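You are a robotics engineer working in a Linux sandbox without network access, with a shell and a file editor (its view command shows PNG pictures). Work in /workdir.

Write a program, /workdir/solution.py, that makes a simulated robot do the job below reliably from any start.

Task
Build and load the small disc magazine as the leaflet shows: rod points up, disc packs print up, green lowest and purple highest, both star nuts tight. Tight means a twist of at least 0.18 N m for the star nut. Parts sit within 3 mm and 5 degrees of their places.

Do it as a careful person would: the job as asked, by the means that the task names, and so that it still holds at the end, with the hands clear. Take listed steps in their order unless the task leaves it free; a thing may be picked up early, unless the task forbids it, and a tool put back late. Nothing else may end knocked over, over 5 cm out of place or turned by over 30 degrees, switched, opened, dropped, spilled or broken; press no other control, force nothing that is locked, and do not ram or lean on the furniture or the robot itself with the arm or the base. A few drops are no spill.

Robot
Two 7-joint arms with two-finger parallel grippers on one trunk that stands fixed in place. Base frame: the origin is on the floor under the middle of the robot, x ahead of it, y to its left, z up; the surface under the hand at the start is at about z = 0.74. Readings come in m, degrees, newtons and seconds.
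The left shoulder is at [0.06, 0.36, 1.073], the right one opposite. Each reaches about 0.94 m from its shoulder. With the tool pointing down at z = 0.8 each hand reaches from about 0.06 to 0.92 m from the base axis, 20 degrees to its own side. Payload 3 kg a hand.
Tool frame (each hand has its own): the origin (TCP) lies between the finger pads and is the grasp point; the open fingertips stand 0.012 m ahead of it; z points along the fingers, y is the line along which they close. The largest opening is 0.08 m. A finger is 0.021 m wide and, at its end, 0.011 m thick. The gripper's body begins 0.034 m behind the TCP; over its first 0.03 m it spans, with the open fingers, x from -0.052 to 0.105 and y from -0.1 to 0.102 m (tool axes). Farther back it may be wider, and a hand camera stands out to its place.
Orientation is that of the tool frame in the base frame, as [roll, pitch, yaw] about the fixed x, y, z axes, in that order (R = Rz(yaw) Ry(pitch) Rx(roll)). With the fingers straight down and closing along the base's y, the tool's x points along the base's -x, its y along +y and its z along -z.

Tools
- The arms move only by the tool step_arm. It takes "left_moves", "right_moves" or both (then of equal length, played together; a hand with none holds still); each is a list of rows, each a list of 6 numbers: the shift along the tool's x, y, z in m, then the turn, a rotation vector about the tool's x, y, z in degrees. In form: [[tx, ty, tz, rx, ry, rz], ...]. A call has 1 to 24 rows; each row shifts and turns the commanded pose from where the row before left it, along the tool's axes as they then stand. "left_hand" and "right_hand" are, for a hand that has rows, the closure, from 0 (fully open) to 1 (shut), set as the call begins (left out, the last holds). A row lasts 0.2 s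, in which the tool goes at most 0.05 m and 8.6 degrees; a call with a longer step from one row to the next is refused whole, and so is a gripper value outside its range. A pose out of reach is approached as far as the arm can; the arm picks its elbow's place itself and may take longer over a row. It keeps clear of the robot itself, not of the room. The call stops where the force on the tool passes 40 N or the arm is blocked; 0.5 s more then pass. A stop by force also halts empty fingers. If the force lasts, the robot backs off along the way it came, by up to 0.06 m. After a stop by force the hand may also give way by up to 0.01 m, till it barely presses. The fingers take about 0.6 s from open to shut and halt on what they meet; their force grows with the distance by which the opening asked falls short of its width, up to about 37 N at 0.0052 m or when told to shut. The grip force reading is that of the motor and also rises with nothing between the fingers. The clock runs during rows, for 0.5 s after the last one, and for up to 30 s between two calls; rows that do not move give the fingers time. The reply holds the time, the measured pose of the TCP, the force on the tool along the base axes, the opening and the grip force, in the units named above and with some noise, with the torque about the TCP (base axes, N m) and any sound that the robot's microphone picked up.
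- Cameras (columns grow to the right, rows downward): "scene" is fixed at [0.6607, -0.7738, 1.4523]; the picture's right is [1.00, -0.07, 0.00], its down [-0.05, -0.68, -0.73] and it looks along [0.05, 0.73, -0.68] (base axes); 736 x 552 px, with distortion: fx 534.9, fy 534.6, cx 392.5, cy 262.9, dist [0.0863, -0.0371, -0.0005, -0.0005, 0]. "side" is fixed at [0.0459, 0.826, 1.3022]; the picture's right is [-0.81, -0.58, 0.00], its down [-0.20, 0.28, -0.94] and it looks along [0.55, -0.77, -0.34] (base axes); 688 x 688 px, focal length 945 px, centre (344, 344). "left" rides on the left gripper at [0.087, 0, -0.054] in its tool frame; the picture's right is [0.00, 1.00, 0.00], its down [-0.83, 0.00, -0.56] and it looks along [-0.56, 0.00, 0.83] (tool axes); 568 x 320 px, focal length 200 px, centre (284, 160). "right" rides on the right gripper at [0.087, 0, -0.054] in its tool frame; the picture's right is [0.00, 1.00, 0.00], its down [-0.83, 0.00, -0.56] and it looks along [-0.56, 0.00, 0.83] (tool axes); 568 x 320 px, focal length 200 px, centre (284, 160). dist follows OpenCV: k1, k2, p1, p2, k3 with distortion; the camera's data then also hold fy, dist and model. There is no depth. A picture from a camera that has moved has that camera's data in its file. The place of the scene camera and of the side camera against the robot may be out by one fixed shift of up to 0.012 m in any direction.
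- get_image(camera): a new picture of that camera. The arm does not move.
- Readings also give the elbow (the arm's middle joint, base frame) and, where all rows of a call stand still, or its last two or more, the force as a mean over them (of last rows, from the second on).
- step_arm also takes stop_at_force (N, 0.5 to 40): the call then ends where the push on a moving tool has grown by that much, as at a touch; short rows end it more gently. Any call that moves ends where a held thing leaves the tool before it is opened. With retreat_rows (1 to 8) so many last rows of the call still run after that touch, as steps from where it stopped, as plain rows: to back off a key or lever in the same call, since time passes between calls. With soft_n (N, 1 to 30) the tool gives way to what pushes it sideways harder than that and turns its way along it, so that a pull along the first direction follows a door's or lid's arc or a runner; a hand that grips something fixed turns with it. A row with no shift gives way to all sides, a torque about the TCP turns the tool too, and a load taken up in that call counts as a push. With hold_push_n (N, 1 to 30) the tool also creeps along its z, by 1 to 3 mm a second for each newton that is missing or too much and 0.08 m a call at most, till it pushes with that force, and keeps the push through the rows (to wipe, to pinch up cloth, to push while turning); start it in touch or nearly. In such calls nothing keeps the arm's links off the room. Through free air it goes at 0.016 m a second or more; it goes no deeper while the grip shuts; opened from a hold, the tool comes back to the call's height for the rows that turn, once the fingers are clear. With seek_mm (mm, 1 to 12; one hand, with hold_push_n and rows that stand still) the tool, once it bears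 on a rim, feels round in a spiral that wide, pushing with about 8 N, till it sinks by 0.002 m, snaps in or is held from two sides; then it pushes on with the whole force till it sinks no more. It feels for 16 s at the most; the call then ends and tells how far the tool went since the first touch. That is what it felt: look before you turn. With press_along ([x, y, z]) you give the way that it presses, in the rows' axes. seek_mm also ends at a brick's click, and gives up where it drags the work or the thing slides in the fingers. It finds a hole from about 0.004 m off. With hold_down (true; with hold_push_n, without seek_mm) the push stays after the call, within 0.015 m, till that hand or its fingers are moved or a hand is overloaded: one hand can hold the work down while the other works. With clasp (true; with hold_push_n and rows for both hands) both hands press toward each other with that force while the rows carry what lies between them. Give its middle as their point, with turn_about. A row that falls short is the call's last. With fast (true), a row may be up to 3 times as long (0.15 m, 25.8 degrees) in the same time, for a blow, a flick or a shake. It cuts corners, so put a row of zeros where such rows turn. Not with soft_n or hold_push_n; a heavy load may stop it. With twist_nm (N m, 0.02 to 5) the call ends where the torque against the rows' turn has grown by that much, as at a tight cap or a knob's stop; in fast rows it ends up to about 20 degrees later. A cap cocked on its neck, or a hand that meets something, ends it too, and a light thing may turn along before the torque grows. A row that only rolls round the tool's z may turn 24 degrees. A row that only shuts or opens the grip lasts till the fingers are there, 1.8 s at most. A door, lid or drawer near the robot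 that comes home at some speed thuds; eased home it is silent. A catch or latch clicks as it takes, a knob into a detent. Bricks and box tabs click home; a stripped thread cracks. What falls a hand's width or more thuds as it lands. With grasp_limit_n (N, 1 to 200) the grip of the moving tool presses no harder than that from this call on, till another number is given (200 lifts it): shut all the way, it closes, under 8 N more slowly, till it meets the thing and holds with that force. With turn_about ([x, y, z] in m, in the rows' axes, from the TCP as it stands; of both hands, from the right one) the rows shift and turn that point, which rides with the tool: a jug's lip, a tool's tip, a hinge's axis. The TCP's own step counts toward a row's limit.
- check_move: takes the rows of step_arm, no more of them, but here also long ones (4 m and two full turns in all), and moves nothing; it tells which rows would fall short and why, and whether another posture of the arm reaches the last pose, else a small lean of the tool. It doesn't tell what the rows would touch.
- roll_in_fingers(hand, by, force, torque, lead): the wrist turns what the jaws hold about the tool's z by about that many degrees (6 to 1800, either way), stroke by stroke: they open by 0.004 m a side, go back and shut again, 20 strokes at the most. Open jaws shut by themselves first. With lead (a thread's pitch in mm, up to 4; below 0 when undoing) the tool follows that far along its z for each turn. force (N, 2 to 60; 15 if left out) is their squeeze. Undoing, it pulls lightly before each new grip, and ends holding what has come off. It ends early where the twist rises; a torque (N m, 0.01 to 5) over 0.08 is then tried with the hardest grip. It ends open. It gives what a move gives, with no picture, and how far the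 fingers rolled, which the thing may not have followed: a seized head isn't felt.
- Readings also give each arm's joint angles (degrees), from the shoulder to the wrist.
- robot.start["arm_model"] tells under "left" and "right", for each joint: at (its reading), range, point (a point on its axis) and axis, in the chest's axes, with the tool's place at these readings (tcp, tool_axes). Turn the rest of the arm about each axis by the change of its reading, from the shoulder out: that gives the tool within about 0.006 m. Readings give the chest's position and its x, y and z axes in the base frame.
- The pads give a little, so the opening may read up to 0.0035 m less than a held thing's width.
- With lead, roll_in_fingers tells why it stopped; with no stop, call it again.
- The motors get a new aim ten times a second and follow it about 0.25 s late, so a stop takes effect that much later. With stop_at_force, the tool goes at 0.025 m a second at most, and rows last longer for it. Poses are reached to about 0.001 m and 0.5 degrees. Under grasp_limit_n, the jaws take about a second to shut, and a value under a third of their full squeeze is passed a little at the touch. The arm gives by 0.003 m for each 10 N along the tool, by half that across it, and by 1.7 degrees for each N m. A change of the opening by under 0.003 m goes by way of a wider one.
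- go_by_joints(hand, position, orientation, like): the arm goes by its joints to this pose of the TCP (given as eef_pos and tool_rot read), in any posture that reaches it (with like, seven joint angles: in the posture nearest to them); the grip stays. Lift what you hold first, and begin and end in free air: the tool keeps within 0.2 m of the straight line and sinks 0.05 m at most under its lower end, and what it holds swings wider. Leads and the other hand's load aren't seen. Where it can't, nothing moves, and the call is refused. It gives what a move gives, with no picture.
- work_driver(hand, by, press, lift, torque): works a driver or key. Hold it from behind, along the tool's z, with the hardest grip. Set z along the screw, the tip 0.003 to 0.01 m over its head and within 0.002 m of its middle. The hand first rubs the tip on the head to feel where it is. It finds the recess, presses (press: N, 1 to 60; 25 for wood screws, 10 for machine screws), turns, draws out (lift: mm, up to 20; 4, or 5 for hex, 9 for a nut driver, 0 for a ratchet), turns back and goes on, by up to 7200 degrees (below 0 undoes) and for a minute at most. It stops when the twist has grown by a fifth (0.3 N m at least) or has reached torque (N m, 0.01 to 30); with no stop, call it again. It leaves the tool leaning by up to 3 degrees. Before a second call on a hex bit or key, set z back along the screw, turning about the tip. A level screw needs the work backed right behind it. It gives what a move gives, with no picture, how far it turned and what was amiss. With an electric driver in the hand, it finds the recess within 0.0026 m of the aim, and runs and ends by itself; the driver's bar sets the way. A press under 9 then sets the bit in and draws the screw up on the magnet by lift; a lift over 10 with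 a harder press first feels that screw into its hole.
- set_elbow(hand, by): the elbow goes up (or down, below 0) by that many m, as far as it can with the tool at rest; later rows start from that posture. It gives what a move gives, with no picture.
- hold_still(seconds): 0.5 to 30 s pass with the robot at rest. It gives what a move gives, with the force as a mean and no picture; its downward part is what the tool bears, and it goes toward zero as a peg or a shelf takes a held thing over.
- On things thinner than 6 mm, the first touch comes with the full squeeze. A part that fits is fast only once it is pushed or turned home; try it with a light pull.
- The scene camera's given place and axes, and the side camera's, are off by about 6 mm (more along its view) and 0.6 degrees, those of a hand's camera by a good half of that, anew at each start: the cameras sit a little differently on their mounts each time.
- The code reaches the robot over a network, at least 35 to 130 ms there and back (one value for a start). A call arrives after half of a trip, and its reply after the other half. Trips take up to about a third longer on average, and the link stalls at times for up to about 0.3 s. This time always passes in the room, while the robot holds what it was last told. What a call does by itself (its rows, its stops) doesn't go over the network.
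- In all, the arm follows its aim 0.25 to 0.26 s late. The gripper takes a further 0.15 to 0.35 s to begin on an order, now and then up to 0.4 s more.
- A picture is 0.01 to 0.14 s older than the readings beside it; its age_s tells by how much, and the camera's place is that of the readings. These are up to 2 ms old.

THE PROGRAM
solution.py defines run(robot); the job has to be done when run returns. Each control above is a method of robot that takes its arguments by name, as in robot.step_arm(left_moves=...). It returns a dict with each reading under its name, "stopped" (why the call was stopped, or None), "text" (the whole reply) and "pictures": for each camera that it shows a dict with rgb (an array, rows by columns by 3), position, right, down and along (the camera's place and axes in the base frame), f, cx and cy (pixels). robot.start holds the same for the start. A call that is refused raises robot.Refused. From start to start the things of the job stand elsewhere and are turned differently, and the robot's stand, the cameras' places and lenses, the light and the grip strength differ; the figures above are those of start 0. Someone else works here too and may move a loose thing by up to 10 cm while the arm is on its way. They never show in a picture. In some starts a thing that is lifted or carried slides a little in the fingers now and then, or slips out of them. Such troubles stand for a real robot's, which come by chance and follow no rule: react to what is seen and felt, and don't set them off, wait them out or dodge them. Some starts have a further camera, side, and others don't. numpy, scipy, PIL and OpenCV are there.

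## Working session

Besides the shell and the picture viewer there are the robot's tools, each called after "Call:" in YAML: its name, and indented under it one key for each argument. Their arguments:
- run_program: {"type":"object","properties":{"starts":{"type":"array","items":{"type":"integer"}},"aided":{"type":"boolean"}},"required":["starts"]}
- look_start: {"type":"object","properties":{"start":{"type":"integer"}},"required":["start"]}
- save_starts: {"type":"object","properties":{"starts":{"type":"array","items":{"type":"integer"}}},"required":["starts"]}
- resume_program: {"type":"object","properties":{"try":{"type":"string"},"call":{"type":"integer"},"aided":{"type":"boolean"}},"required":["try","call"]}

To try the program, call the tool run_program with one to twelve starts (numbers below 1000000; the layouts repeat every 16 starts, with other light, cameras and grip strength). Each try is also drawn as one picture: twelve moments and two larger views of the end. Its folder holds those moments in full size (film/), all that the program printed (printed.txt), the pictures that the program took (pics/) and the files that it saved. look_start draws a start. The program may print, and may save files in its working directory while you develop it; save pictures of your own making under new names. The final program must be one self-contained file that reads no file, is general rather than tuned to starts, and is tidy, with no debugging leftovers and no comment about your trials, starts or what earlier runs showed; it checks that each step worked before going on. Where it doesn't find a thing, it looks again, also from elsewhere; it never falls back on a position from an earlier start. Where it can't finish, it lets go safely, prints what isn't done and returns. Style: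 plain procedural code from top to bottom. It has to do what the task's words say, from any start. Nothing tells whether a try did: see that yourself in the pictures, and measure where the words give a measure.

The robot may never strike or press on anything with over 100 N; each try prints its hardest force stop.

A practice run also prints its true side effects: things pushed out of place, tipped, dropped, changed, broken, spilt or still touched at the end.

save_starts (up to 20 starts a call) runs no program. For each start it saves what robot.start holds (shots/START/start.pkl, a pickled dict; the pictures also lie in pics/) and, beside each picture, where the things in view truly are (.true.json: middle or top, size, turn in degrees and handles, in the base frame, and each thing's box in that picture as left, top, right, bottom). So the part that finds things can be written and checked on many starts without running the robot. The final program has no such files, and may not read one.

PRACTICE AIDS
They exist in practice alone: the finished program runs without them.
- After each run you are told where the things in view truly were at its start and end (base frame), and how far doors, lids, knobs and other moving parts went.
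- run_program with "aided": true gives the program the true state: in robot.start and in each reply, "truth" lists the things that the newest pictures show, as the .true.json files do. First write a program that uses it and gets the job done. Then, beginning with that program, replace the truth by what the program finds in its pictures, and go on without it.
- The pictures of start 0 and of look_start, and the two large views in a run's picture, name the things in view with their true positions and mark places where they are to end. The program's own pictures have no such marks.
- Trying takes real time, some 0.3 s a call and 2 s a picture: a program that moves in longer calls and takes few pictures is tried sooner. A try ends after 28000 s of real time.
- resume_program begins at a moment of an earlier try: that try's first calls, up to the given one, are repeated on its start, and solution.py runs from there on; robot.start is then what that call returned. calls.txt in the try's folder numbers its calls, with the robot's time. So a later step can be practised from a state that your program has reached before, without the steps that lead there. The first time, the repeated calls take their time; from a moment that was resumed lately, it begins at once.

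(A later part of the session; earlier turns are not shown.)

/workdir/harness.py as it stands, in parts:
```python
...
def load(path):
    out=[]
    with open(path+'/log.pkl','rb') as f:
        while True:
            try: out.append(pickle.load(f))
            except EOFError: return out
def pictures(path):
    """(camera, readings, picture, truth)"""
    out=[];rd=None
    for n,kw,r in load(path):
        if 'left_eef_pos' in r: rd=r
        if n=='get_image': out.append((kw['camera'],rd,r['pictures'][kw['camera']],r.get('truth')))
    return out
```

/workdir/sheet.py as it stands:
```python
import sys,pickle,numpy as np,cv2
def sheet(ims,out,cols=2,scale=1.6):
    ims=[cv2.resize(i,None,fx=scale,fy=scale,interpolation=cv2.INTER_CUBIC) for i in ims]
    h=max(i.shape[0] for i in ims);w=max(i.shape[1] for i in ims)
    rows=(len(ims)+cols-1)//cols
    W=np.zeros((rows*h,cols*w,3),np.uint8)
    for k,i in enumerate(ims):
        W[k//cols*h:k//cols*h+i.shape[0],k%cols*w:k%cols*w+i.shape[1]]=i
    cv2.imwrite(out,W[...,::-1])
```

```bash
cd /workdir && cat p4.py && cat p5.py && cat p6.py
```

```text
# ---------------------------------------------------------------- knowing where things are

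LOOSE = ("block", "ring", *PACKS, "plate", "cylinder", "nut 1", "nut 2")
RODS = ("rod 1", "rod 2", "rod 3", "rod 4")


def kind_of(name):
    return name.split()[0]


def covers(name, frame, point):
    x, y, _ = carried(np.linalg.inv(frame), point)
    return outside(x, y, *SHAPES[kind_of(name)][0][2:5]) < 0.006


def note(name, frame):
    """Records where a thing is; the rods that still stand in the block go with it."""
    state["things"][name] = frame
    if name == "block":
        for rod, (x, y) in zip(RODS, BLOCK_HOLES):
            if rod not in state["fitted"]:
                state["things"][rod] = frame @ upright(x, y, 0.008)


def best_find(name, views):
    """Where the views show a part that is not one of the other known things, or None."""
    kind, finds = kind_of(name), []
    for view in views:
        for score, frame in candidates(kind, view)[:4]:
            frame, support = fit(kind, frame, view, on_table(kind), 1.0)
            taken = any(covers(other, place, frame[:3, 3]) for other, place in state["things"].items()
                        if other != name and (name != "block" or other not in RODS))
            if support > 0.5 and score + support > SEARCH[kind][3] + 0.85 and not taken:
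                finds.append((score + support - np.linalg.norm(frame[:2, 3] - view["position"][:2]) / 2, frame))
    if not finds:
        return None
    frame = max(finds, key=lambda find: find[0])[1]
    if name == "block" and name in state["things"] and frame[:2, 0] @ state["things"][name][:2, 0] < 0:
        frame = frame @ upright(0, 0, 0, 180)
    return frame


def survey(x=0.64, pitch=2):
    stops = (("left", 0.40), ("left", 0.12), ("right", -0.44), ("right", -0.16))
    return [look_from(hand, [x, y, 1.03, 0, pitch, 0]) for hand, y in stops]


def calibrate(hand, base, views):
    """Looks at the base from several sides, and so finds the mount of the hand's camera and the base as that arm sees it."""
    views = [view for view in views if view["camera"] == hand]
    for turn, pitch, z in ((60, 0, 0.92), (0, -20, 0.93), (-15, 0, 0.9), (-90, 0, 0.9), (-170, 20, 0.92), (-90, 0, 0.98)):
        goal = np.array([*base[:2, 3], z, 0, pitch, bearing(hand, base[:3, 3]) + HANDS[hand] * turn])
        goal[:2] -= tool_axes(goal)[:2, 2] * (z - TABLE - 0.03) + (0.1 * (z > 0.95), 0)
        views.append(look_from(hand, goal))
    state["mounts"][hand] = np.zeros(7)
    fits = [fit("base", base, view, on_table("base"), 1.5) for view in views]
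    sights = [matches("base", frame, view, 2) for (frame, support), view in zip(fits, views) if support > 0.5]
    for _ in range(4):
        if len(sights) < 4:
            raise RuntimeError("the %s hand's pictures of the base do not agree" % hand)
        base = adjust(base, sights, on_table("base"), [hand])
        sights = [sight for sight in (matches("base", base, view, 2) for view in views) if sight[-1] > 0.4]
    state["bases"][hand] = state["things"]["base"] = base
    print("DBG base", hand, base[:3, 3].round(4), round(heading(base), 2), [round(float(sight[-1]), 2) for sight in sights], (state["mounts"][hand] * 1000).round(1))


def map_table(views):
    """Notes where bare wood is seen, and where it ends at the foot of the leaflet."""
    wood = np.max([colour_maps(view, 0.0)["wood"] for view in views], axis=0)
    state["bare"] = cv2.distanceTransform(np.uint8(wood), cv2.DIST_L2, 5) * CELL
    blocked = cv2.morphologyEx(1 - wood, cv2.MORPH_OPEN, np.ones((25, 25), np.uint8)) > 0
    edge = np.where(blocked & (MAP_X > 0.86) & (np.abs(MAP_Y) < 0.55), MAP_X, MAP_X.max()).min(0)
    state["far edge"] = cv2.erode(edge[None], np.ones((1, 21), np.uint8))[0]


def find(names, views):
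    """Finds the loose parts in the views; for those that are not found there, it looks again from elsewhere."""
    for name in names:
        state["things"].pop(name, None)
    for other_look in ((0.64, 2), (0.74, -12), (0.58, 14), None):
        for name in names:
            frame = None if name in state["things"] else best_find(name, views)
            if frame is not None:
                note(name, frame)
        missing = [name for name in names if name not in state["things"]]
        if not missing:
            return
        views = survey(*other_look) if other_look else []
    raise RuntimeError("not found: " + ", ".join(missing))


def find_everything():
    views = survey()
    find(["base"], views)
    for hand in HANDS:
        calibrate(hand, state["things"]["base"], views)
    for view in views:
        view["maps"].clear()
    map_table(views)
    find(LOOSE, views)


def measure(name, view):
    """Checks in a view that a loose part is about where it was thought to be, and notes its exact place."""
    if name in RODS:
        return measure("block", view) and matches("rod", state["things"][name], view, 3)[-1] > 0.35
    frame, support = fit(kind_of(name), state["things"][name], view, on_table(kind_of(name)))
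    print("DBG measure", name, ((frame - state["things"][name])[:2, 3] * 1000).round(1), round(support, 2))
    if support > 0.45:
        note(name, frame)
    return support > 0.45


# ---------------------------------------------------------------- choosing how to hold and place a part

# Width across the fingers and height of the fingertips over the part's foot: to fit a part, and to shift it.
FITTING_GRIP = {"cylinder": (0.008, 0.0385), "plate": (0.05, 0.005), "rod": (0.01, 0.078), "ring": (0.058, 0.0025),
                "nut": (0.03, 0.0075), **{colour: (0.05, 0.006) for colour in PACKS}}
SHIFTING_GRIP = {**FITTING_GRIP, "cylinder": (0.026, 0.018), "nut": (0.03, 0.006), **{colour: (0.05, 0.004) for colour in PACKS}}
GAP = 0.004


def ball_box(low, high, radius):
    """Balls (x, y, z, radius) that line the inside of a box."""
    ranges = [np.linspace(a + radius, b - radius, int((b - a - 2 * radius) / (1.4 * radius)) + 2) for a, b in zip(low, high)]
    grid = np.stack(np.meshgrid(*ranges), -1).reshape(-1, 3)
    grid = grid[((grid == grid.min(0)) | (grid == grid.max(0))).any(1)]
    return np.c_[grid, np.full(len(grid), radius)]


BODY = np.vstack([ball_box((-0.031, -0.1, -0.075), (0.031, 0.102, -0.034), 0.007),
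                  ball_box((-0.052, -0.016, -0.09), (-0.03, 0.016, -0.045), 0.006),
                  ball_box((0.075, -0.0135, -0.085), (0.11, 0.0135, -0.048), 0.006),
                  np.linspace((0.03, 0, -0.095, 0.007), (0.085, 0, -0.064, 0.007), 8),
                  [(0, 0.054, -0.0795, 0.0557), (0, -0.054, -0.085, 0.055), (0, 0, -0.078, 0.042), (0, 0.04, -0.148, 0.04)],
                  np.linspace((0, 0, -0.12, 0.048), (0, 0, -0.24, 0.055), 5)])
FINGER = np.array([(x, out, z, 0.003) for x in np.linspace(-0.0075, 0.0075, 4) for z in np.linspace(0.009, -0.034, 9)
                   for out in (0.003, 0.009 + 0.33 * (0.009 - z))])


def obstacles(without=()):
    """Rows of x, y, cosine and sine of the turn, half length, half width, corner radius and top for all known things."""
    return np.array([[*carried(frame, (x, y, 0))[:2], frame[0, 0], frame[1, 0], *np.add(size, 0.0004), frame[2, 3] + top + 0.0007]
                     for name, frame in state["things"].items() if name not in without
                     for x, y, *size, _, top, _ in SHAPES[kind_of(name)]])


def distances(points, prisms):
    """Distance of each point (columns) from each prism (rows)."""
    x, y, cos, sin, half_x, half_y, radius, top = prisms.T[:, :, None]
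    x, y = points[:, 0] - x, points[:, 1] - y
    side, above = outside(cos * x + sin * y, cos * y - sin * x, half_x, half_y, radius), points[:, 2] - top
    return np.where((side > 0) & (above > 0), np.hypot(side, above), np.maximum(side, above))


def room(hand, tool, width, prisms):
    """The least distance of hand, wrist and forearm from the things on the table and from the leaflet."""
    finger = FINGER + (0, width / 2, 0, 0)
    balls = np.vstack([finger, finger * (1, -1, 1, 1), BODY])
    balls[:, :3] = carried(tool_frame(tool), balls[:, :3])
    joint = wrist(hand, tool)
    back = (shoulder(hand) - joint) / ARM
    sideways = np.array([-back[1], back[0], 0])
    balls = np.vstack([balls] + [[*(joint + along * back + out * sideways + (0, 0, along / 10)), 0.055]
                                 for along in (0, 0.06, 0.12, 0.18) for out in (-0.05, 0, 0.05)])
    x, y, z, radius = balls.T
    leaflet = 0.85 * (np.interp(y, MAP_Y[0], state["far edge"]) - x) + 0.5 * (z - TABLE) - radius - 0.005
    table = (z - radius - TABLE)[2 * len(FINGER):] - 0.004
    balls = balls[z - radius < prisms[:, -1].max() + 0.02]
    things = distances(balls, prisms) - balls[:, 3]
    return min(things.min(initial=0.02), leaflet.min(), table.min())


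def as_poses(hand, frames):
    roll, pitch, yaw = Rotation.from_matrix(frames[:, :3, :3]).as_euler("xyz", degrees=True).T
    return unwound(hand, np.c_[frames[:, :3, 3], wrap(roll - 180), -pitch, yaw - 180])


def easiest(hand, frames, width, prisms, least_room):
    """Of these tool frames, the one with most room, reach and wrist travel to spare, as (ease, pose, index); or None."""
    poses = as_poses(hand, np.array(frames))
    spare = spare_reach(hand, poses)
    wound = np.abs(HANDS[hand] * (poses[:, 5] - bearing(hand, poses)) + 45)
    comfort = np.minimum(spare, 0.025) / 0.04 - 0.4 * (wound / 145) ** 3
    best = None
    for index in np.argsort(-comfort):
        if best and best[0] >= comfort[index] + 1:
            break
        if spare[index] > 0 and wound[index] < 145:
            free = room(hand, poses[index], width, prisms)
            ease = comfort[index] + min(free / 0.008, 1)
            if free > least_room and (best is None or ease > best[0]):
                best = ease, poses[index], index
    return best


def turns_of(kind, frame):
    """All the frames in which a part lies the same way."""
    return [frame @ upright(0, 0, 0, yaw) for yaw in range(0, 360, 180 if kind == "ring" else 5)]


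def grips(kind, fitting):
    """Ways to hold an upright part, plainest first, as (awkwardness, tool frame in the part's frame, width)."""
    width, tips = (FITTING_GRIP if fitting else SHIFTING_GRIP)[kind]
    ways = []
    for pitch in [0] if fitting and kind == "nut" else range(-45, 46, 5):
        tilt = np.radians(abs(pitch))
        z = tips + 0.012 * np.cos(tilt) + 0.0105 * np.sin(tilt)
        shifts = (0,) if fitting else (-0.04, -0.02, 0, 0.02, 0.04) if kind == "ring" else (-0.006, 0, 0.006)
        for shift in shifts:
            for roll in (0,) if fitting else (-6, 0, 6):
                grip = upright(0, 0, 0, 90) @ tool_frame([shift, 0, z, roll, pitch, 0])
                ways.append((abs(pitch) / 40 + abs(shift) / max(shifts[-1], 0.001) / 2 + abs(roll) / 8, grip, width))
    return sorted(ways, key=lambda way: way[0])


def levelled(grip):
    """The grip as it is once the pads have squared the part between them."""
    grip = grip.copy()
    grip[:3, :3] = grip[:3, :3] @ Rotation.from_euler("x", -np.arctan2(grip[2, 1], -grip[2, 2])).as_matrix()
    return grip


def plan_move(name, goals, fitting):
    """The easiest way to take a part from where it is to one of the goal frames, or None."""
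    kind, prisms, best = kind_of(name), obstacles([name]), None
    starts = turns_of(kind, state["things"][name])
    for awkward, grip, width in grips(kind, fitting):
        if best and best["ease"] > 3.25 - awkward:
            break
        for hand in HANDS:
            take = easiest(hand, [start @ grip for start in starts], width + 2 * GAP, prisms, 0.002)
            put = take and easiest(hand, [goal @ levelled(grip) for goal in goals], width + 2 * GAP, prisms, 0.001)
            if put and (best is None or take[0] + put[0] - awkward > best["ease"]):
                best = {"ease": take[0] + put[0] - awkward, "hand": hand, "width": width,
                        "take": take[1], "put": put[1], "goal": goals[put[2]]}
    return best


# ---------------------------------------------------------------- taking a part and putting it down

def approach(hand, tool, width, prisms, height):
    """Comes down from above to that height over a pose, feeling its way where the hand has little room."""
    lift = height
    while tool[2] + lift < pose(hand)[2] - 0.01 and room(hand, at_height(tool, tool[2] + lift), width, prisms) < 0.012:
        lift += 0.01
    if not move(hand, at_height(tool, tool[2] + lift), 0.025):
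        return False
    return lift == height or settle(hand, at_height(tool, tool[2] + lift), tolerance=0.0008) and not feel_down(hand, tool[2] + height)


def look_again(name, view):
    """Finds a part that is no longer where it was."""
    name = "block" if name in RODS else name
    frame = best_find(name, [view])
    if frame is not None:
        note(name, frame)
    else:
        find([name], [look_from(view["camera"], at_height(pose(view["camera"]), 1.02))])


def take(name, plan):
    """Grips a part as planned and lifts it. Returns its frame in the tool's, or None if it has to be planned anew."""
    hand, width, planned = plan["hand"], plan["width"], state["things"][name]
    tool = plan["take"]
    view = look_from(hand, at_height(tool, TRAVEL_HEIGHT))
    if not measure(name, view):
        return look_again(name, view)
    if np.linalg.norm((state["things"][name] - planned)[:2, 3]) > 0.004:
        return None
    grip = np.linalg.inv(planned) @ tool_frame(tool)
    tool = as_poses(hand, (state["things"][name] @ grip)[None])[0]
    set_jaws(hand, width + 2 * GAP)
    if not approach(hand, tool, width + 2 * GAP, obstacles([name]), 0.035):
        return None
    view = look(hand)
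    if not measure(name, view):
        return look_again(name, look_from(hand, at_height(pose(hand), TRAVEL_HEIGHT)))
    tool = as_poses(hand, (state["things"][name] @ grip)[None])[0]
    if not settle(hand, at_height(tool, pose(hand)[2]), tolerance=0.0008) or feel_down(hand, tool[2] + 0.001, 5):
        print("DBG touched on the way down", pose(hand) - tool, state["reading"]["stopped"])
        return None
    settle(hand, tool, tolerance=0.0005)
    held = np.linalg.inv(levelled(np.linalg.inv(state["things"][name]) @ tool_frame(pose(hand))))
    held[1, 3] = 0
    set_jaws(hand, 0)
    print("DBG grip", name, reading(hand, "width"), (held[:3, 3] * 1000).round(1), (pose(hand) - tool).round(4))
    if abs(reading(hand, "width") - width + 0.0012) > 0.0035:
        set_jaws(hand, width + 2 * GAP)
        return None
    del state["things"][name]
    state["held"] = hand, name
    rise(hand, carrying_height(held))
    return held


def carrying_height(held):
    return max(TRAVEL_HEIGHT, 0.89 + np.linalg.norm(held[:3, 3]))


def lost(hand, name, width):
    """True if the part has left the fingers; then it is looked for."""
    if reading(hand, "width") > width - 0.006:
        return False
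    print("DBG LOST", name, state["reading"]["stopped"])
    state["held"] = None
    look("scene")
    view = look_from(hand, at_height(pose(hand), 1.02))
    survey()
    raise RuntimeError("lost " + name)


def let_go(hand, name, frame, width):
    set_jaws(hand, width + 2 * GAP)
    state["held"] = None
    note(name, frame)
    rise(hand)


def in_hand(hand, kind, held):
    view = look(hand)
    tool = tool_frame(pose(hand))
    freedom = np.array([[*0.005 * tool[:3, 0], 0, 0, 0], [*0.005 * tool[:3, 2], 0, 0, 0], [0, 0, 0, *0.05 * tool[:3, 1]]])
    frame, support = fit(kind, tool @ held, view, freedom)
    change = np.linalg.inv(tool) @ frame @ np.linalg.inv(held)
    print("DBG in hand", kind, ((np.linalg.inv(tool) @ frame - held)[:3, 3] * 1000).round(1), Rotation.from_matrix(change[:3, :3]).as_rotvec(degrees=True).round(1), round(support, 2), round(matches(kind, tool @ held, view, 2)[-1], 2))
    return held


def put_down(name, plan, held, goal):
    """Sets a held part down on the table."""
    hand, width = plan["hand"], plan["width"]
    tool = plan["put"]
    travel(hand, at_height(tool, carrying_height(held)))
    if lost(hand, name, width):
        return
    approach(hand, tool, width, obstacles(), 0.015)
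    feel_down(hand, tool[2] - 0.01, 3, 0.003)
    frame = tool_frame(pose(hand)) @ held
    let_go(hand, name, upright(*frame[:2, 3], TABLE, heading(frame)), width)


def staging_spots(name):
    """Free places on the table that both hands reach well, roomiest first."""
    prisms = obstacles([name])
    size = max(SHAPES[kind_of(name)][0][2:4])
    spots = np.stack([MAP_X, MAP_Y, np.full_like(MAP_X, TABLE), state["bare"]], -1)[::5, ::5].reshape(-1, 4)
    gaps = distances(spots, prisms)
    merit = np.minimum(gaps.min(0) - size, 0.05) + np.minimum(gaps[prisms[:, -1] > 0.8].min(0), 0.15) / 2 - np.abs(spots[:, 1]) / 10
    near = np.min([np.linalg.norm(spots[:, :2] - shoulder(hand)[:2], axis=1) for hand in HANDS], axis=0) < 0.74
    merit[(spots[:, 3] < min(size, 0.04) + 0.02) | (gaps.min(0) < size + 0.02) | ~near] = -np.inf
    chosen = []
    while len(chosen) < 8 and np.isfinite(merit.max()):
        chosen.append(spots[merit.argmax(), :3])
        merit[np.linalg.norm(spots[:, :3] - chosen[-1], axis=1) < 0.06] = -np.inf
    return chosen


def plan_with(changes, name, goals, fitting):
    """The plan that there would be with some things in other places, or gone."""
    things = state["things"]
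    state["things"] = {key: frame for key, frame in {**things, **changes}.items() if frame is not None}
    plan = plan_move(name, goals, fitting)
    state["things"] = things
    return plan


def plan_shift(name):
    """A plan that brings a part to a place on the table from which it can be fitted, or None."""
    for spot in staging_spots(name):
        goals = [upright(*spot, yaw) for yaw in range(0, 360, 30)]
        plan = plan_move(name, goals, False)
        if plan is None and spare_reach("left" if spot[1] < 0 else "right", [*spot, 0, 0, 0]) > 0.03:
            return None
        if plan and plan_with({name: plan["goal"]}, name, seat_goals(name), True):
            return plan
    return None


def shift(name):
    """Moves a part to a handier place. False if there is no way to."""
    for _ in range(6):
        plan = plan_shift(name)
        if plan is None:
            return False
        print("DBG shift", name, plan["hand"], round(plan["ease"], 2), plan["take"].round(3), plan["put"].round(3))
        held = take(name, plan)
        if held is not None:
            put_down(name, plan, held, plan["goal"])
            return True
    return False


# ---------------------------------------------------------------- fitting the parts

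# Heights of a part's foot over the table: when it is seated, when it first meets the magazine,
# and the most at which it is guided well enough to be let go.
SEATING = {"cylinder": (0.008, 0.0275, 0.015), "plate": (0.045, 0.057, 0.051), "rod": (0.008, 0.0275, 0.016),
           "green": (0.059, 0.114, 0.067), "red": (0.074, 0.114, 0.079), "purple": (0.089, 0.114, 0.093),
           "ring": (0.105, 0.122, 0.108), "nut": (0.115, 0.122, 0.124)}


def free_places(kind):
    """Where on the base a part of that kind is still missing."""
    places = {"rod": ROD_HOLES[::-1], "nut": POSTS}.get(kind, [(0, 0)])
    return [place for place in places if (kind, place) not in state["fitted"].values()]


def seat_goals(name, place=None):
    kind = kind_of(name)
    seated, _, guided = SEATING[kind]
    return turns_of(kind, state["things"]["base"] @ upright(*(place or free_places(kind)[0]), max(seated, guided - 0.003)))


def insert(name, plan, held, place):
    """Brings a held part over its place and lowers it in, feeling for the way where it bears on a rim. True if it went in."""
    hand, width, kind = plan["hand"], plan["width"], kind_of(name)
    seated, entry, guided = (TABLE + height for height in SEATING[kind])
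    in_hand(hand, kind, held)
    travel(hand, within_reach(hand, at_height(plan["put"], carrying_height(held)), 0))
    if lost(hand, name, width):
        return False
    turn = heading(tool_frame(plan["put"]) @ held) - heading(state["things"]["base"])
    seat = state["bases"][hand] @ upright(*place, seated - TABLE, 180 * round(turn / 180) if kind == "ring" else turn)
    tool = as_poses(hand, (seat @ np.linalg.inv(held))[None])[0]
    prisms, lowest = obstacles(), tool[2] - 0.004
    while room(hand, at_height(tool, lowest), width + 2 * GAP, prisms) < 0.0005 and lowest < tool[2] + guided - seated - 0.002:
        lowest += 0.001
    if not approach(hand, tool, width, prisms, entry - seated + 0.008):
        return False
    held = in_hand(hand, kind, held)
    for attempt, (x, y) in enumerate([(0, 0)] + [(0.0005 * np.sqrt(k) * np.cos(2.4 * k), 0.0005 * np.sqrt(k) * np.sin(2.4 * k)) for k in range(1, 12)]):
        settle(hand, tool + (x, y, entry - seated + 0.003, 0, 0, 0), held[:3, 3])
        touched = feel_down(hand, lowest, 5, 0.003)
        foot = carried(tool_frame(pose(hand)), held[:3, 3])
        print("DBG lower", name, attempt, touched, ((foot - seat[:3, 3]) * 1000).round(1), "lowest", round((lowest - tool[2]) * 1000, 1), reading(hand, "contact_force"))
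        if lost(hand, name, width):
            return False
        if foot[2] < guided:
            return True
        move(hand, at_height(pose(hand), tool[2] + entry - seated + 0.003), 0.01)
    return False


def screw_down(hand):
    for _ in range(6):
        text = call("roll_in_fingers", hand=hand, by=1800, force=15, torque=0.25, lead=1.0)["text"]
        print("DBG roll", [line for line in text.split("\n") if not line.startswith(("left", "right", "chest"))], pose(hand).round(4))
        if "rose to the torque" in text:
            return True
    return False


def install(kind):
    """Fits one part of that kind."""
    for _ in range(10):
        names = [name for name in state["things"] if kind_of(name) == kind and name not in state["fitted"]]
        place = free_places(kind)[0]
        plans = [(plan_move(name, seat_goals(name, place), True), name) for name in names]
        plans = [(plan, name) for plan, name in plans if plan]
        if not plans:
            if not any(shift(name) for name in names):
                raise RuntimeError("no way was found to reach the " + kind)
            continue
        plan, name = max(plans, key=lambda choice: choice[0]["ease"])
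        print("DBG plan", name, plan["hand"], round(plan["ease"], 2), plan["take"].round(3), plan["put"].round(3), "t", state["reading"]["time"])
        held = take(name, plan)
        if held is None:
            continue
        hand = plan["hand"]
        if not insert(name, plan, held, place):
            if state["held"] is None:
                continue
            raise RuntimeError("the %s does not go in" % kind)
        if kind == "nut" and not screw_down(hand):
            raise RuntimeError("a star nut does not get tight")
        state["fitted"][name] = kind, place
        let_go(hand, name, state["things"]["base"] @ upright(*place, SEATING[kind][0]), plan["width"])
        look(hand)
        return
    raise RuntimeError("the %s could not be picked up" % kind)


STEPS = ("cylinder", "plate", "rod", "rod", "rod", "rod", *PACKS, "ring", "nut", "nut")


def fetch_awkward_parts():
    """Shifts the parts that the growing magazine would put out of reach."""
    base = state["things"]["base"]
    built = {rod: base @ upright(*hole, SEATING["rod"][0]) for rod, hole in zip(RODS, ROD_HOLES)}
    for name in (*PACKS, "ring", "nut 1", "nut 2"):
        later = dict(built, ring=base @ upright(0, 0, SEATING["ring"][0])) if kind_of(name) == "nut" else built
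        plan = plan_with(later, name, seat_goals(name), True)
        if plan is None or plan["ease"] < 1.2:
            shift(name)


def run(robot):
    state.clear()
    state.update(robot=robot, reading=robot.start, mounts={}, bases={}, things={}, fitted={}, held=None)
    try:
        find_everything()
        fetch_awkward_parts()
        for kind in STEPS:
            install(kind)
        print("The magazine is built and loaded.")
    except RuntimeError as problem:
        print("Not finished:", problem)
    for hand in HANDS:
        park(hand)
```

View /workdir/start0/pics/000_scene.png

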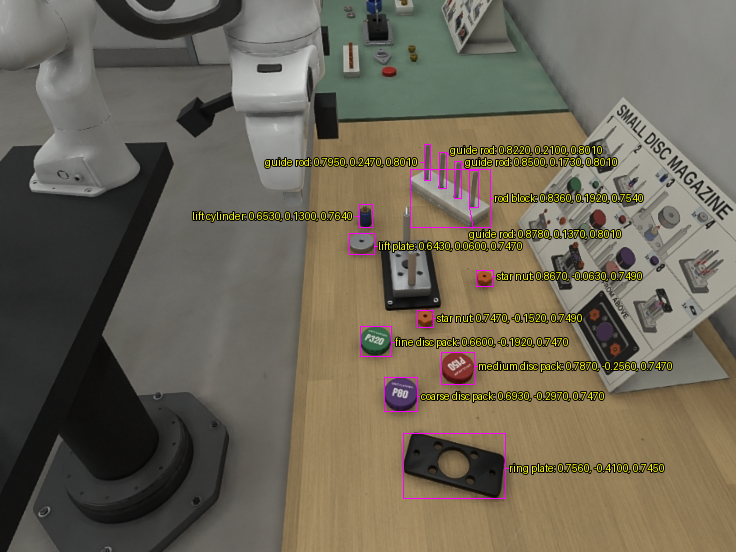

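```bash
cd /workdir && cat harness.py dev_solution.py data.py t8.py && cat exp1.py && ls runs | tail -30 && nproc && free -g
```

```text
import pickle, time
class Log:
    """development only: records every call and reply"""
    def __init__(s, robot):
        s._r=robot; s.start=robot.start; s.Refused=robot.Refused; s._f=open('log.pkl','wb'); s.n=0; s.last=robot.start
        pickle.dump(('start',{},robot.start),s._f)
    def __getattr__(s,name):
        def call(**kw):
            s.n+=1
            r=getattr(s._r,name)(**kw)
            s.last=r
            pickle.dump((name,kw,r),s._f); s._f.flush()
            return r
        return call
def load(path):
    out=[]
    with open(path+'/log.pkl','rb') as f:
        while True:
            try: out.append(pickle.load(f))
            except EOFError: return out
def pictures(path):
    """(camera, readings, picture, truth)"""
    out=[];rd=None
    for n,kw,r in load(path):
        if 'left_eef_pos' in r: rd=r
        if n=='get_image': out.append((kw['camera'],rd,r['pictures'][kw['camera']],r.get('truth')))
    return out
import sys; sys.path.insert(0,'/workdir')
from harness import Log
import numpy as np, time, builtins
np.set_printoptions(suppress=True,linewidth=200)
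def run(robot):
    import importlib, prog
    importlib.reload(prog)
    robot=Log(robot);t0=time.time();f=open('dbg.txt','w')
    def p(*a):
        print('[%d]'%robot.n,*a,file=f,flush=True)
        if not str(a[0]).startswith('DBG'):print(*a)
    prog.print=p
    prog.run(robot)
    p('real time',round(time.time()-t0))
import harness,glob,json,numpy as np
def survey(s): return harness.pictures(f'runs/0{12 if s<8 else 13}_start{s}')
def truths(s):
    th={}
    for _,_,_,t in survey(s):
        for x in t: th[(x['name'],tuple(x['centre']))]=x
    return list(th.values())
from t1 import *
import sys
np.set_printoptions(suppress=True,linewidth=200,precision=3)
BY=[-.03,.17,.07,-.03,.07,.07,-.03,-.13,-.03,-.13,.02,.02,-.03,-.03,.02,.07]
def world(s):
    setup(f'runs/0{12 if s<8 else 13}_start{s}');T=truths(s);th={'base':upright(.73,BY[s],TABLE)};n=0
    for t in T:
        k=[k for k,m in NAME.items() if m==t['name']]
        if not k:continue
        k=k[0];F=upright(*t['centre'][:2],TABLE,t['yaw']+(90 if k=='ring' else 0))
        if k=='nut':n+=1;k='nut %d'%n
        th[k]=F
    for i,(x,y) in enumerate(BLOCK_HOLES):th['rod %d'%(i+1)]=th['block']@upright(x,y,.008)
    state['things']=th;state['far edge']=np.full(MAP_Y.shape[1],1.0)
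    return th
def show(p):return None if p is None else '%s e%.1f p%d y%d>%d'%(p['hand'][0],p['ease'],p['take'][4].round(),p['take'][5],p['put'][5])+(' r%d'%p['take'][3].round() if abs(p['take'][3])>1 else '')
if __name__=='__main__':
 for s in range(16):
    th=world(s);B=th['base'];t0=time.time();out=[]
    steps=[('cylinder',(0,0,.008),.004),('plate',(0,0,.045),.004)]+[('rod',(x,y,.008),0) for x,y in ROD_HOLES[::-1]]+[('green',(0,0,.059),.005),('red',(0,0,.074),0),('purple',(0,0,.089),0),('ring',(0,0,.105),0)]+[('nut',(x,y,.115),0) for x,y in POSTS]
    done=set()
    for k,p,dr in steps:
        seat=B@upright(*p);names=[n for n in th if kind_of(n)==k and n not in done]
        P=[(plan_move(n,turns_of(k,seat@upright(0,0,dr)),True),n) for n in names]
        ok=[x for x in P if x[0]]
        if ok:
            pl,n=max(ok,key=lambda x:x[0]['ease'])
            if pl['ease']<1.5:out.append('%s:%s'%(n,show(pl)))
        else:
            n=names[0];pl=plan_move(n,turns_of('green',upright(.6,.5*np.sign(th[n][1,3]),TABLE))[::3],False)
            out.append('%s RELAY %s'%(n,show(pl)))
        th[n]=seat;done.add(n)
    print(s,round(time.time()-t0),'; '.join(out),flush=True)
import sys; sys.path.insert(0,'/workdir')
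from harness import Log
import numpy as np, time
from scipy.spatial.transform import Rotation as R
import prog_v1 as P
np.set_printoptions(suppress=True,linewidth=200,precision=3)
DOWN=np.diag([-1.,1,-1])
def F(p):
    f=np.eye(4); f[:3,3]=p[:3]; f[:3,:3]=(R.from_rotvec([p[3],p[4],0],degrees=True)*R.from_euler('z',p[5],degrees=True)).as_matrix()@DOWN; return f
def cur(h):
    f=np.eye(4); f[:3,3]=P.reading(h,'eef_pos'); f[:3,:3]=R.from_euler('xyz',P.reading(h,'tool_rot'),degrees=True).as_matrix(); return f
def V(h,f,j7=-45):
    z=f[:3,2]; n=np.hypot(z[0],z[1])+1e-12; lean=np.array([z[1],-z[0],0])/n*np.degrees(np.arctan2(n,-z[2]))
    m=R.from_rotvec(-lean,degrees=True).as_matrix()@f[:3,:3]@DOWN
    return P.unwound(h,[*f[:3,3],lean[0],lean[1],np.degrees(np.arctan2(m[1,0],m[0,0]))],j7)
def rows(h,f):
    a,b=V(h,cur(h),P.reading(h,'joint angles')[6]),V(h,f)
    n=int(max(np.linalg.norm(a[:3]-b[:3])/0.04,np.abs(a[3:]-b[3:]).sum()/8))+1
    fr=[F(p) for p in np.linspace(a,b,n+1)]; out=[]
    for u,v in zip(fr,fr[1:]):
        d=np.linalg.inv(u)@v; out.append([*d[:3,3],*R.from_matrix(d[:3,:3]).as_rotvec(degrees=True)])
    return np.array(out).tolist()+[[0]*6]*2
def go(h,f,tag=''):
    rr=rows(h,f)
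    for i in range(0,len(rr),24):
        r=P.call('step_arm',**{h+'_moves':rr[i:i+24]})
        if r['stopped']: break
    d=np.linalg.inv(f)@cur(h)
    print(tag,h,'err',(d[:3,3]*1000).round(1),R.from_matrix(d[:3,:3]).as_rotvec(degrees=True).round(1),P.reading(h,'joint angles'),P.reading(h,'elbow'),(r['stopped'] or '')[:90],file=out,flush=True)
def run(robot):
    global out
    out=open('dbg.txt','w'); robot=Log(robot); P.print=lambda *a:print(*a,file=out,flush=True)
    P.state.update(robot=robot, reading=robot.start, mounts={}, bases={}, things={}, fitted={}, held=None)
    P.find_everything()
    import pickle; pickle.dump(P.state['mounts'],open('mounts.pkl','wb'))
    P.park('left');P.park('right')
    # hand model pictures
    go('left',F([0.58,0.2,1.08,-65,0,-90]))
    for yaw in (0,-45,-90,45,90,135,180):
        go('right',F([0.58,-0.08,1.02,0,0,yaw]),'yaw%d'%yaw); P.call('get_image',camera='left')
    go('right',F([0.7,-0.1,0.95,0,-30,20])); P.call('get_image',camera='left'); P.call('get_image',camera='scene')
    P.park('left')
    go('right',F([0.5,-0.42,1.05,0,0,0]))
    go('left',F([0.7,0.1,0.95,0,-30,-20])); go('right',F([0.58,-0.2,1.08,65,0,90]));P.call('get_image',camera='right'); P.call('get_image',camera='scene')
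    go('right',F([0.5,-0.42,1.05,0,0,0]))
    # handover family
    for a,yaw in ((45,-90),(65,-90),(90,-90),(105,-90),(90,0),(105,0),(65,0),(45,0),(65,90),(90,90)):
        go('left',F([0.64,0.0,1.0,-a,0,yaw]),'tilt %d twist %d'%(a,yaw))
    go('left',F([0.5,0.42,1.05,0,0,0]))
    for name in ('ring','plate','nut 1','green','cylinder'):
        plan=P.plan_move(name,[P.state['things'][name]],False); h=plan['hand']; o='left' if h=='right' else 'right'; s=P.HANDS[h]
        held=P.take(name,plan)
        if held is None: continue
        back=cur(h)
        go(h,F([0.62,0.0,1.0,-90*s,0,-90*s]),name)
        go(o,F([0.62,-0.07*s,1.0,90*s,0,0]),name); P.call('get_image',camera=o)
        go(o,F([0.62,-0.03*s,1.0,90*s,0,0]),name); P.call('get_image',camera=o)
        go(o,F([0.62,-0.1*s,1.0,90*s,0,0]),name)
        go(o,F([0.5,-0.42*s,1.05,0,0,0])); go(h,back)
        P.put_down(name,dict(plan,put=plan['take']),held,None)
        P.park(h)
013_start11
013_start12
013_start13
013_start14
013_start15
013_start8
013_start9
014_start11
014_start18
014_start4
014_start9
015_start3
016_start3
017_start17
017_start21
017_start24
017_start25
018_start32
018_start34
018_start36
018_start38
018_start39
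018_start41
018_start42
018_start43
018_start44
018_start45
018_start46
018_start47
019_start19
2
               total        used        free      shared  buff/cache   available
Mem:               3           0           3           0           0           3
Swap:              0           0           0
```

```bash
cd /workdir && cat pp.py t1.py && python -c "
import harness
P=harness.pictures('runs/019_start19')
print(len(P),[(i,p[0]) for i,p in enumerate(P)][26:])
for r in ('017_start25','018_start32','018_start34','018_start41','018_start42','018_start44'):
    print(r,len(harness.pictures('runs/'+r)),len(harness.load('runs/'+r)))
"
```

```text
import sys,numpy as np
from harness import load
from sheet import sheet
L=load(sys.argv[1]); ims=[]
for a in sys.argv[4:]:
    n,kw,r=L[int(a)]; ims.append(r['pictures'][kw['camera']]['rgb'])
sheet(ims,'v/a.png',int(sys.argv[2]),float(sys.argv[3]))
from prog import *
from data import *
import types,time,sys
NAME={'cylinder':'lift cylinder','plate':'lift plate','green':'fine disc pack','red':'medium disc pack','purple':'coarse disc pack','ring':'ring plate','nut':'star nut','block':'rod block'}
def setup(path):
    st=harness.load(path)[0][2]
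    state.update(robot=types.SimpleNamespace(start=st),reading=st,mounts={})
if __name__=='__main__':
  import collections
  good=collections.defaultdict(list);bad=collections.defaultdict(list)
  for s in range(16):
    setup(f'runs/0{12 if s<8 else 13}_start{s}');T=truths(s);t0=time.time()
    best=collections.defaultdict(float);bases=[]
    for c,rd,p,t in survey(s):
        state['reading']=rd;v=as_view(c,p)
        for k in SEARCH:
            for sc,F in candidates(k,v):
                if k=='base':bases.append((round(float(sc),2),*np.round(F[:2,3],3).tolist(),int(round(heading(F)))));continue
                d=[(np.hypot(*(F[:2,3]-x['centre'][:2])),i) for i,x in enumerate(T) if x['name']==NAME[k]]
                e,i=min(d)
                if e<.02: best[(k,i)]=max(best[(k,i)],sc if c!='scene' else 0)
                else: bad[k].append((round(float(sc),2),s,c,*np.round(F[:2,3],2).tolist()))
    for k,n in NAME.items():
        for i,x in enumerate(T):
            if x['name']==n:good[k].append(round(float(best[(k,i)]),2))
    print(s,round(time.time()-t0,1),sorted(bases)[::-1][:6:2])
  for k in NAME:print(k,sorted(good[k])[:8],'\n    bad',len(bad[k]),sorted(bad[k])[::-1][:5])
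47 [(26, 'scene'), (27, 'right'), (28, 'right'), (29, 'left'), (30, 'left'), (31, 'right'), (32, 'right'), (33, 'left'), (34, 'left'), (35, 'right'), (36, 'right'), (37, 'left'), (38, 'left'), (39, 'right'), (40, 'right'), (41, 'left'), (42, 'left'), (43, 'right'), (44, 'right'), (45, 'left'), (46, 'left')]
017_start25 108 412
018_start32 27 81
018_start34 50 189
018_start41 77 402
018_start42 44 194
018_start44 52 222
```

```bash
cd /workdir && python -c "
import harness
from sheet import sheet
ims=[]
P=harness.pictures('runs/019_start19')
ims+=[P[i][2]['rgb'] for i in (41,37)]
for r in ('018_start32','018_start34','018_start42','018_start44'):
    P=harness.pictures('runs/'+r); ims.append(P[-5][2]['rgb'])
sheet(ims,'v/a.png',2,1.3)
"
```

```text
(no output)
```

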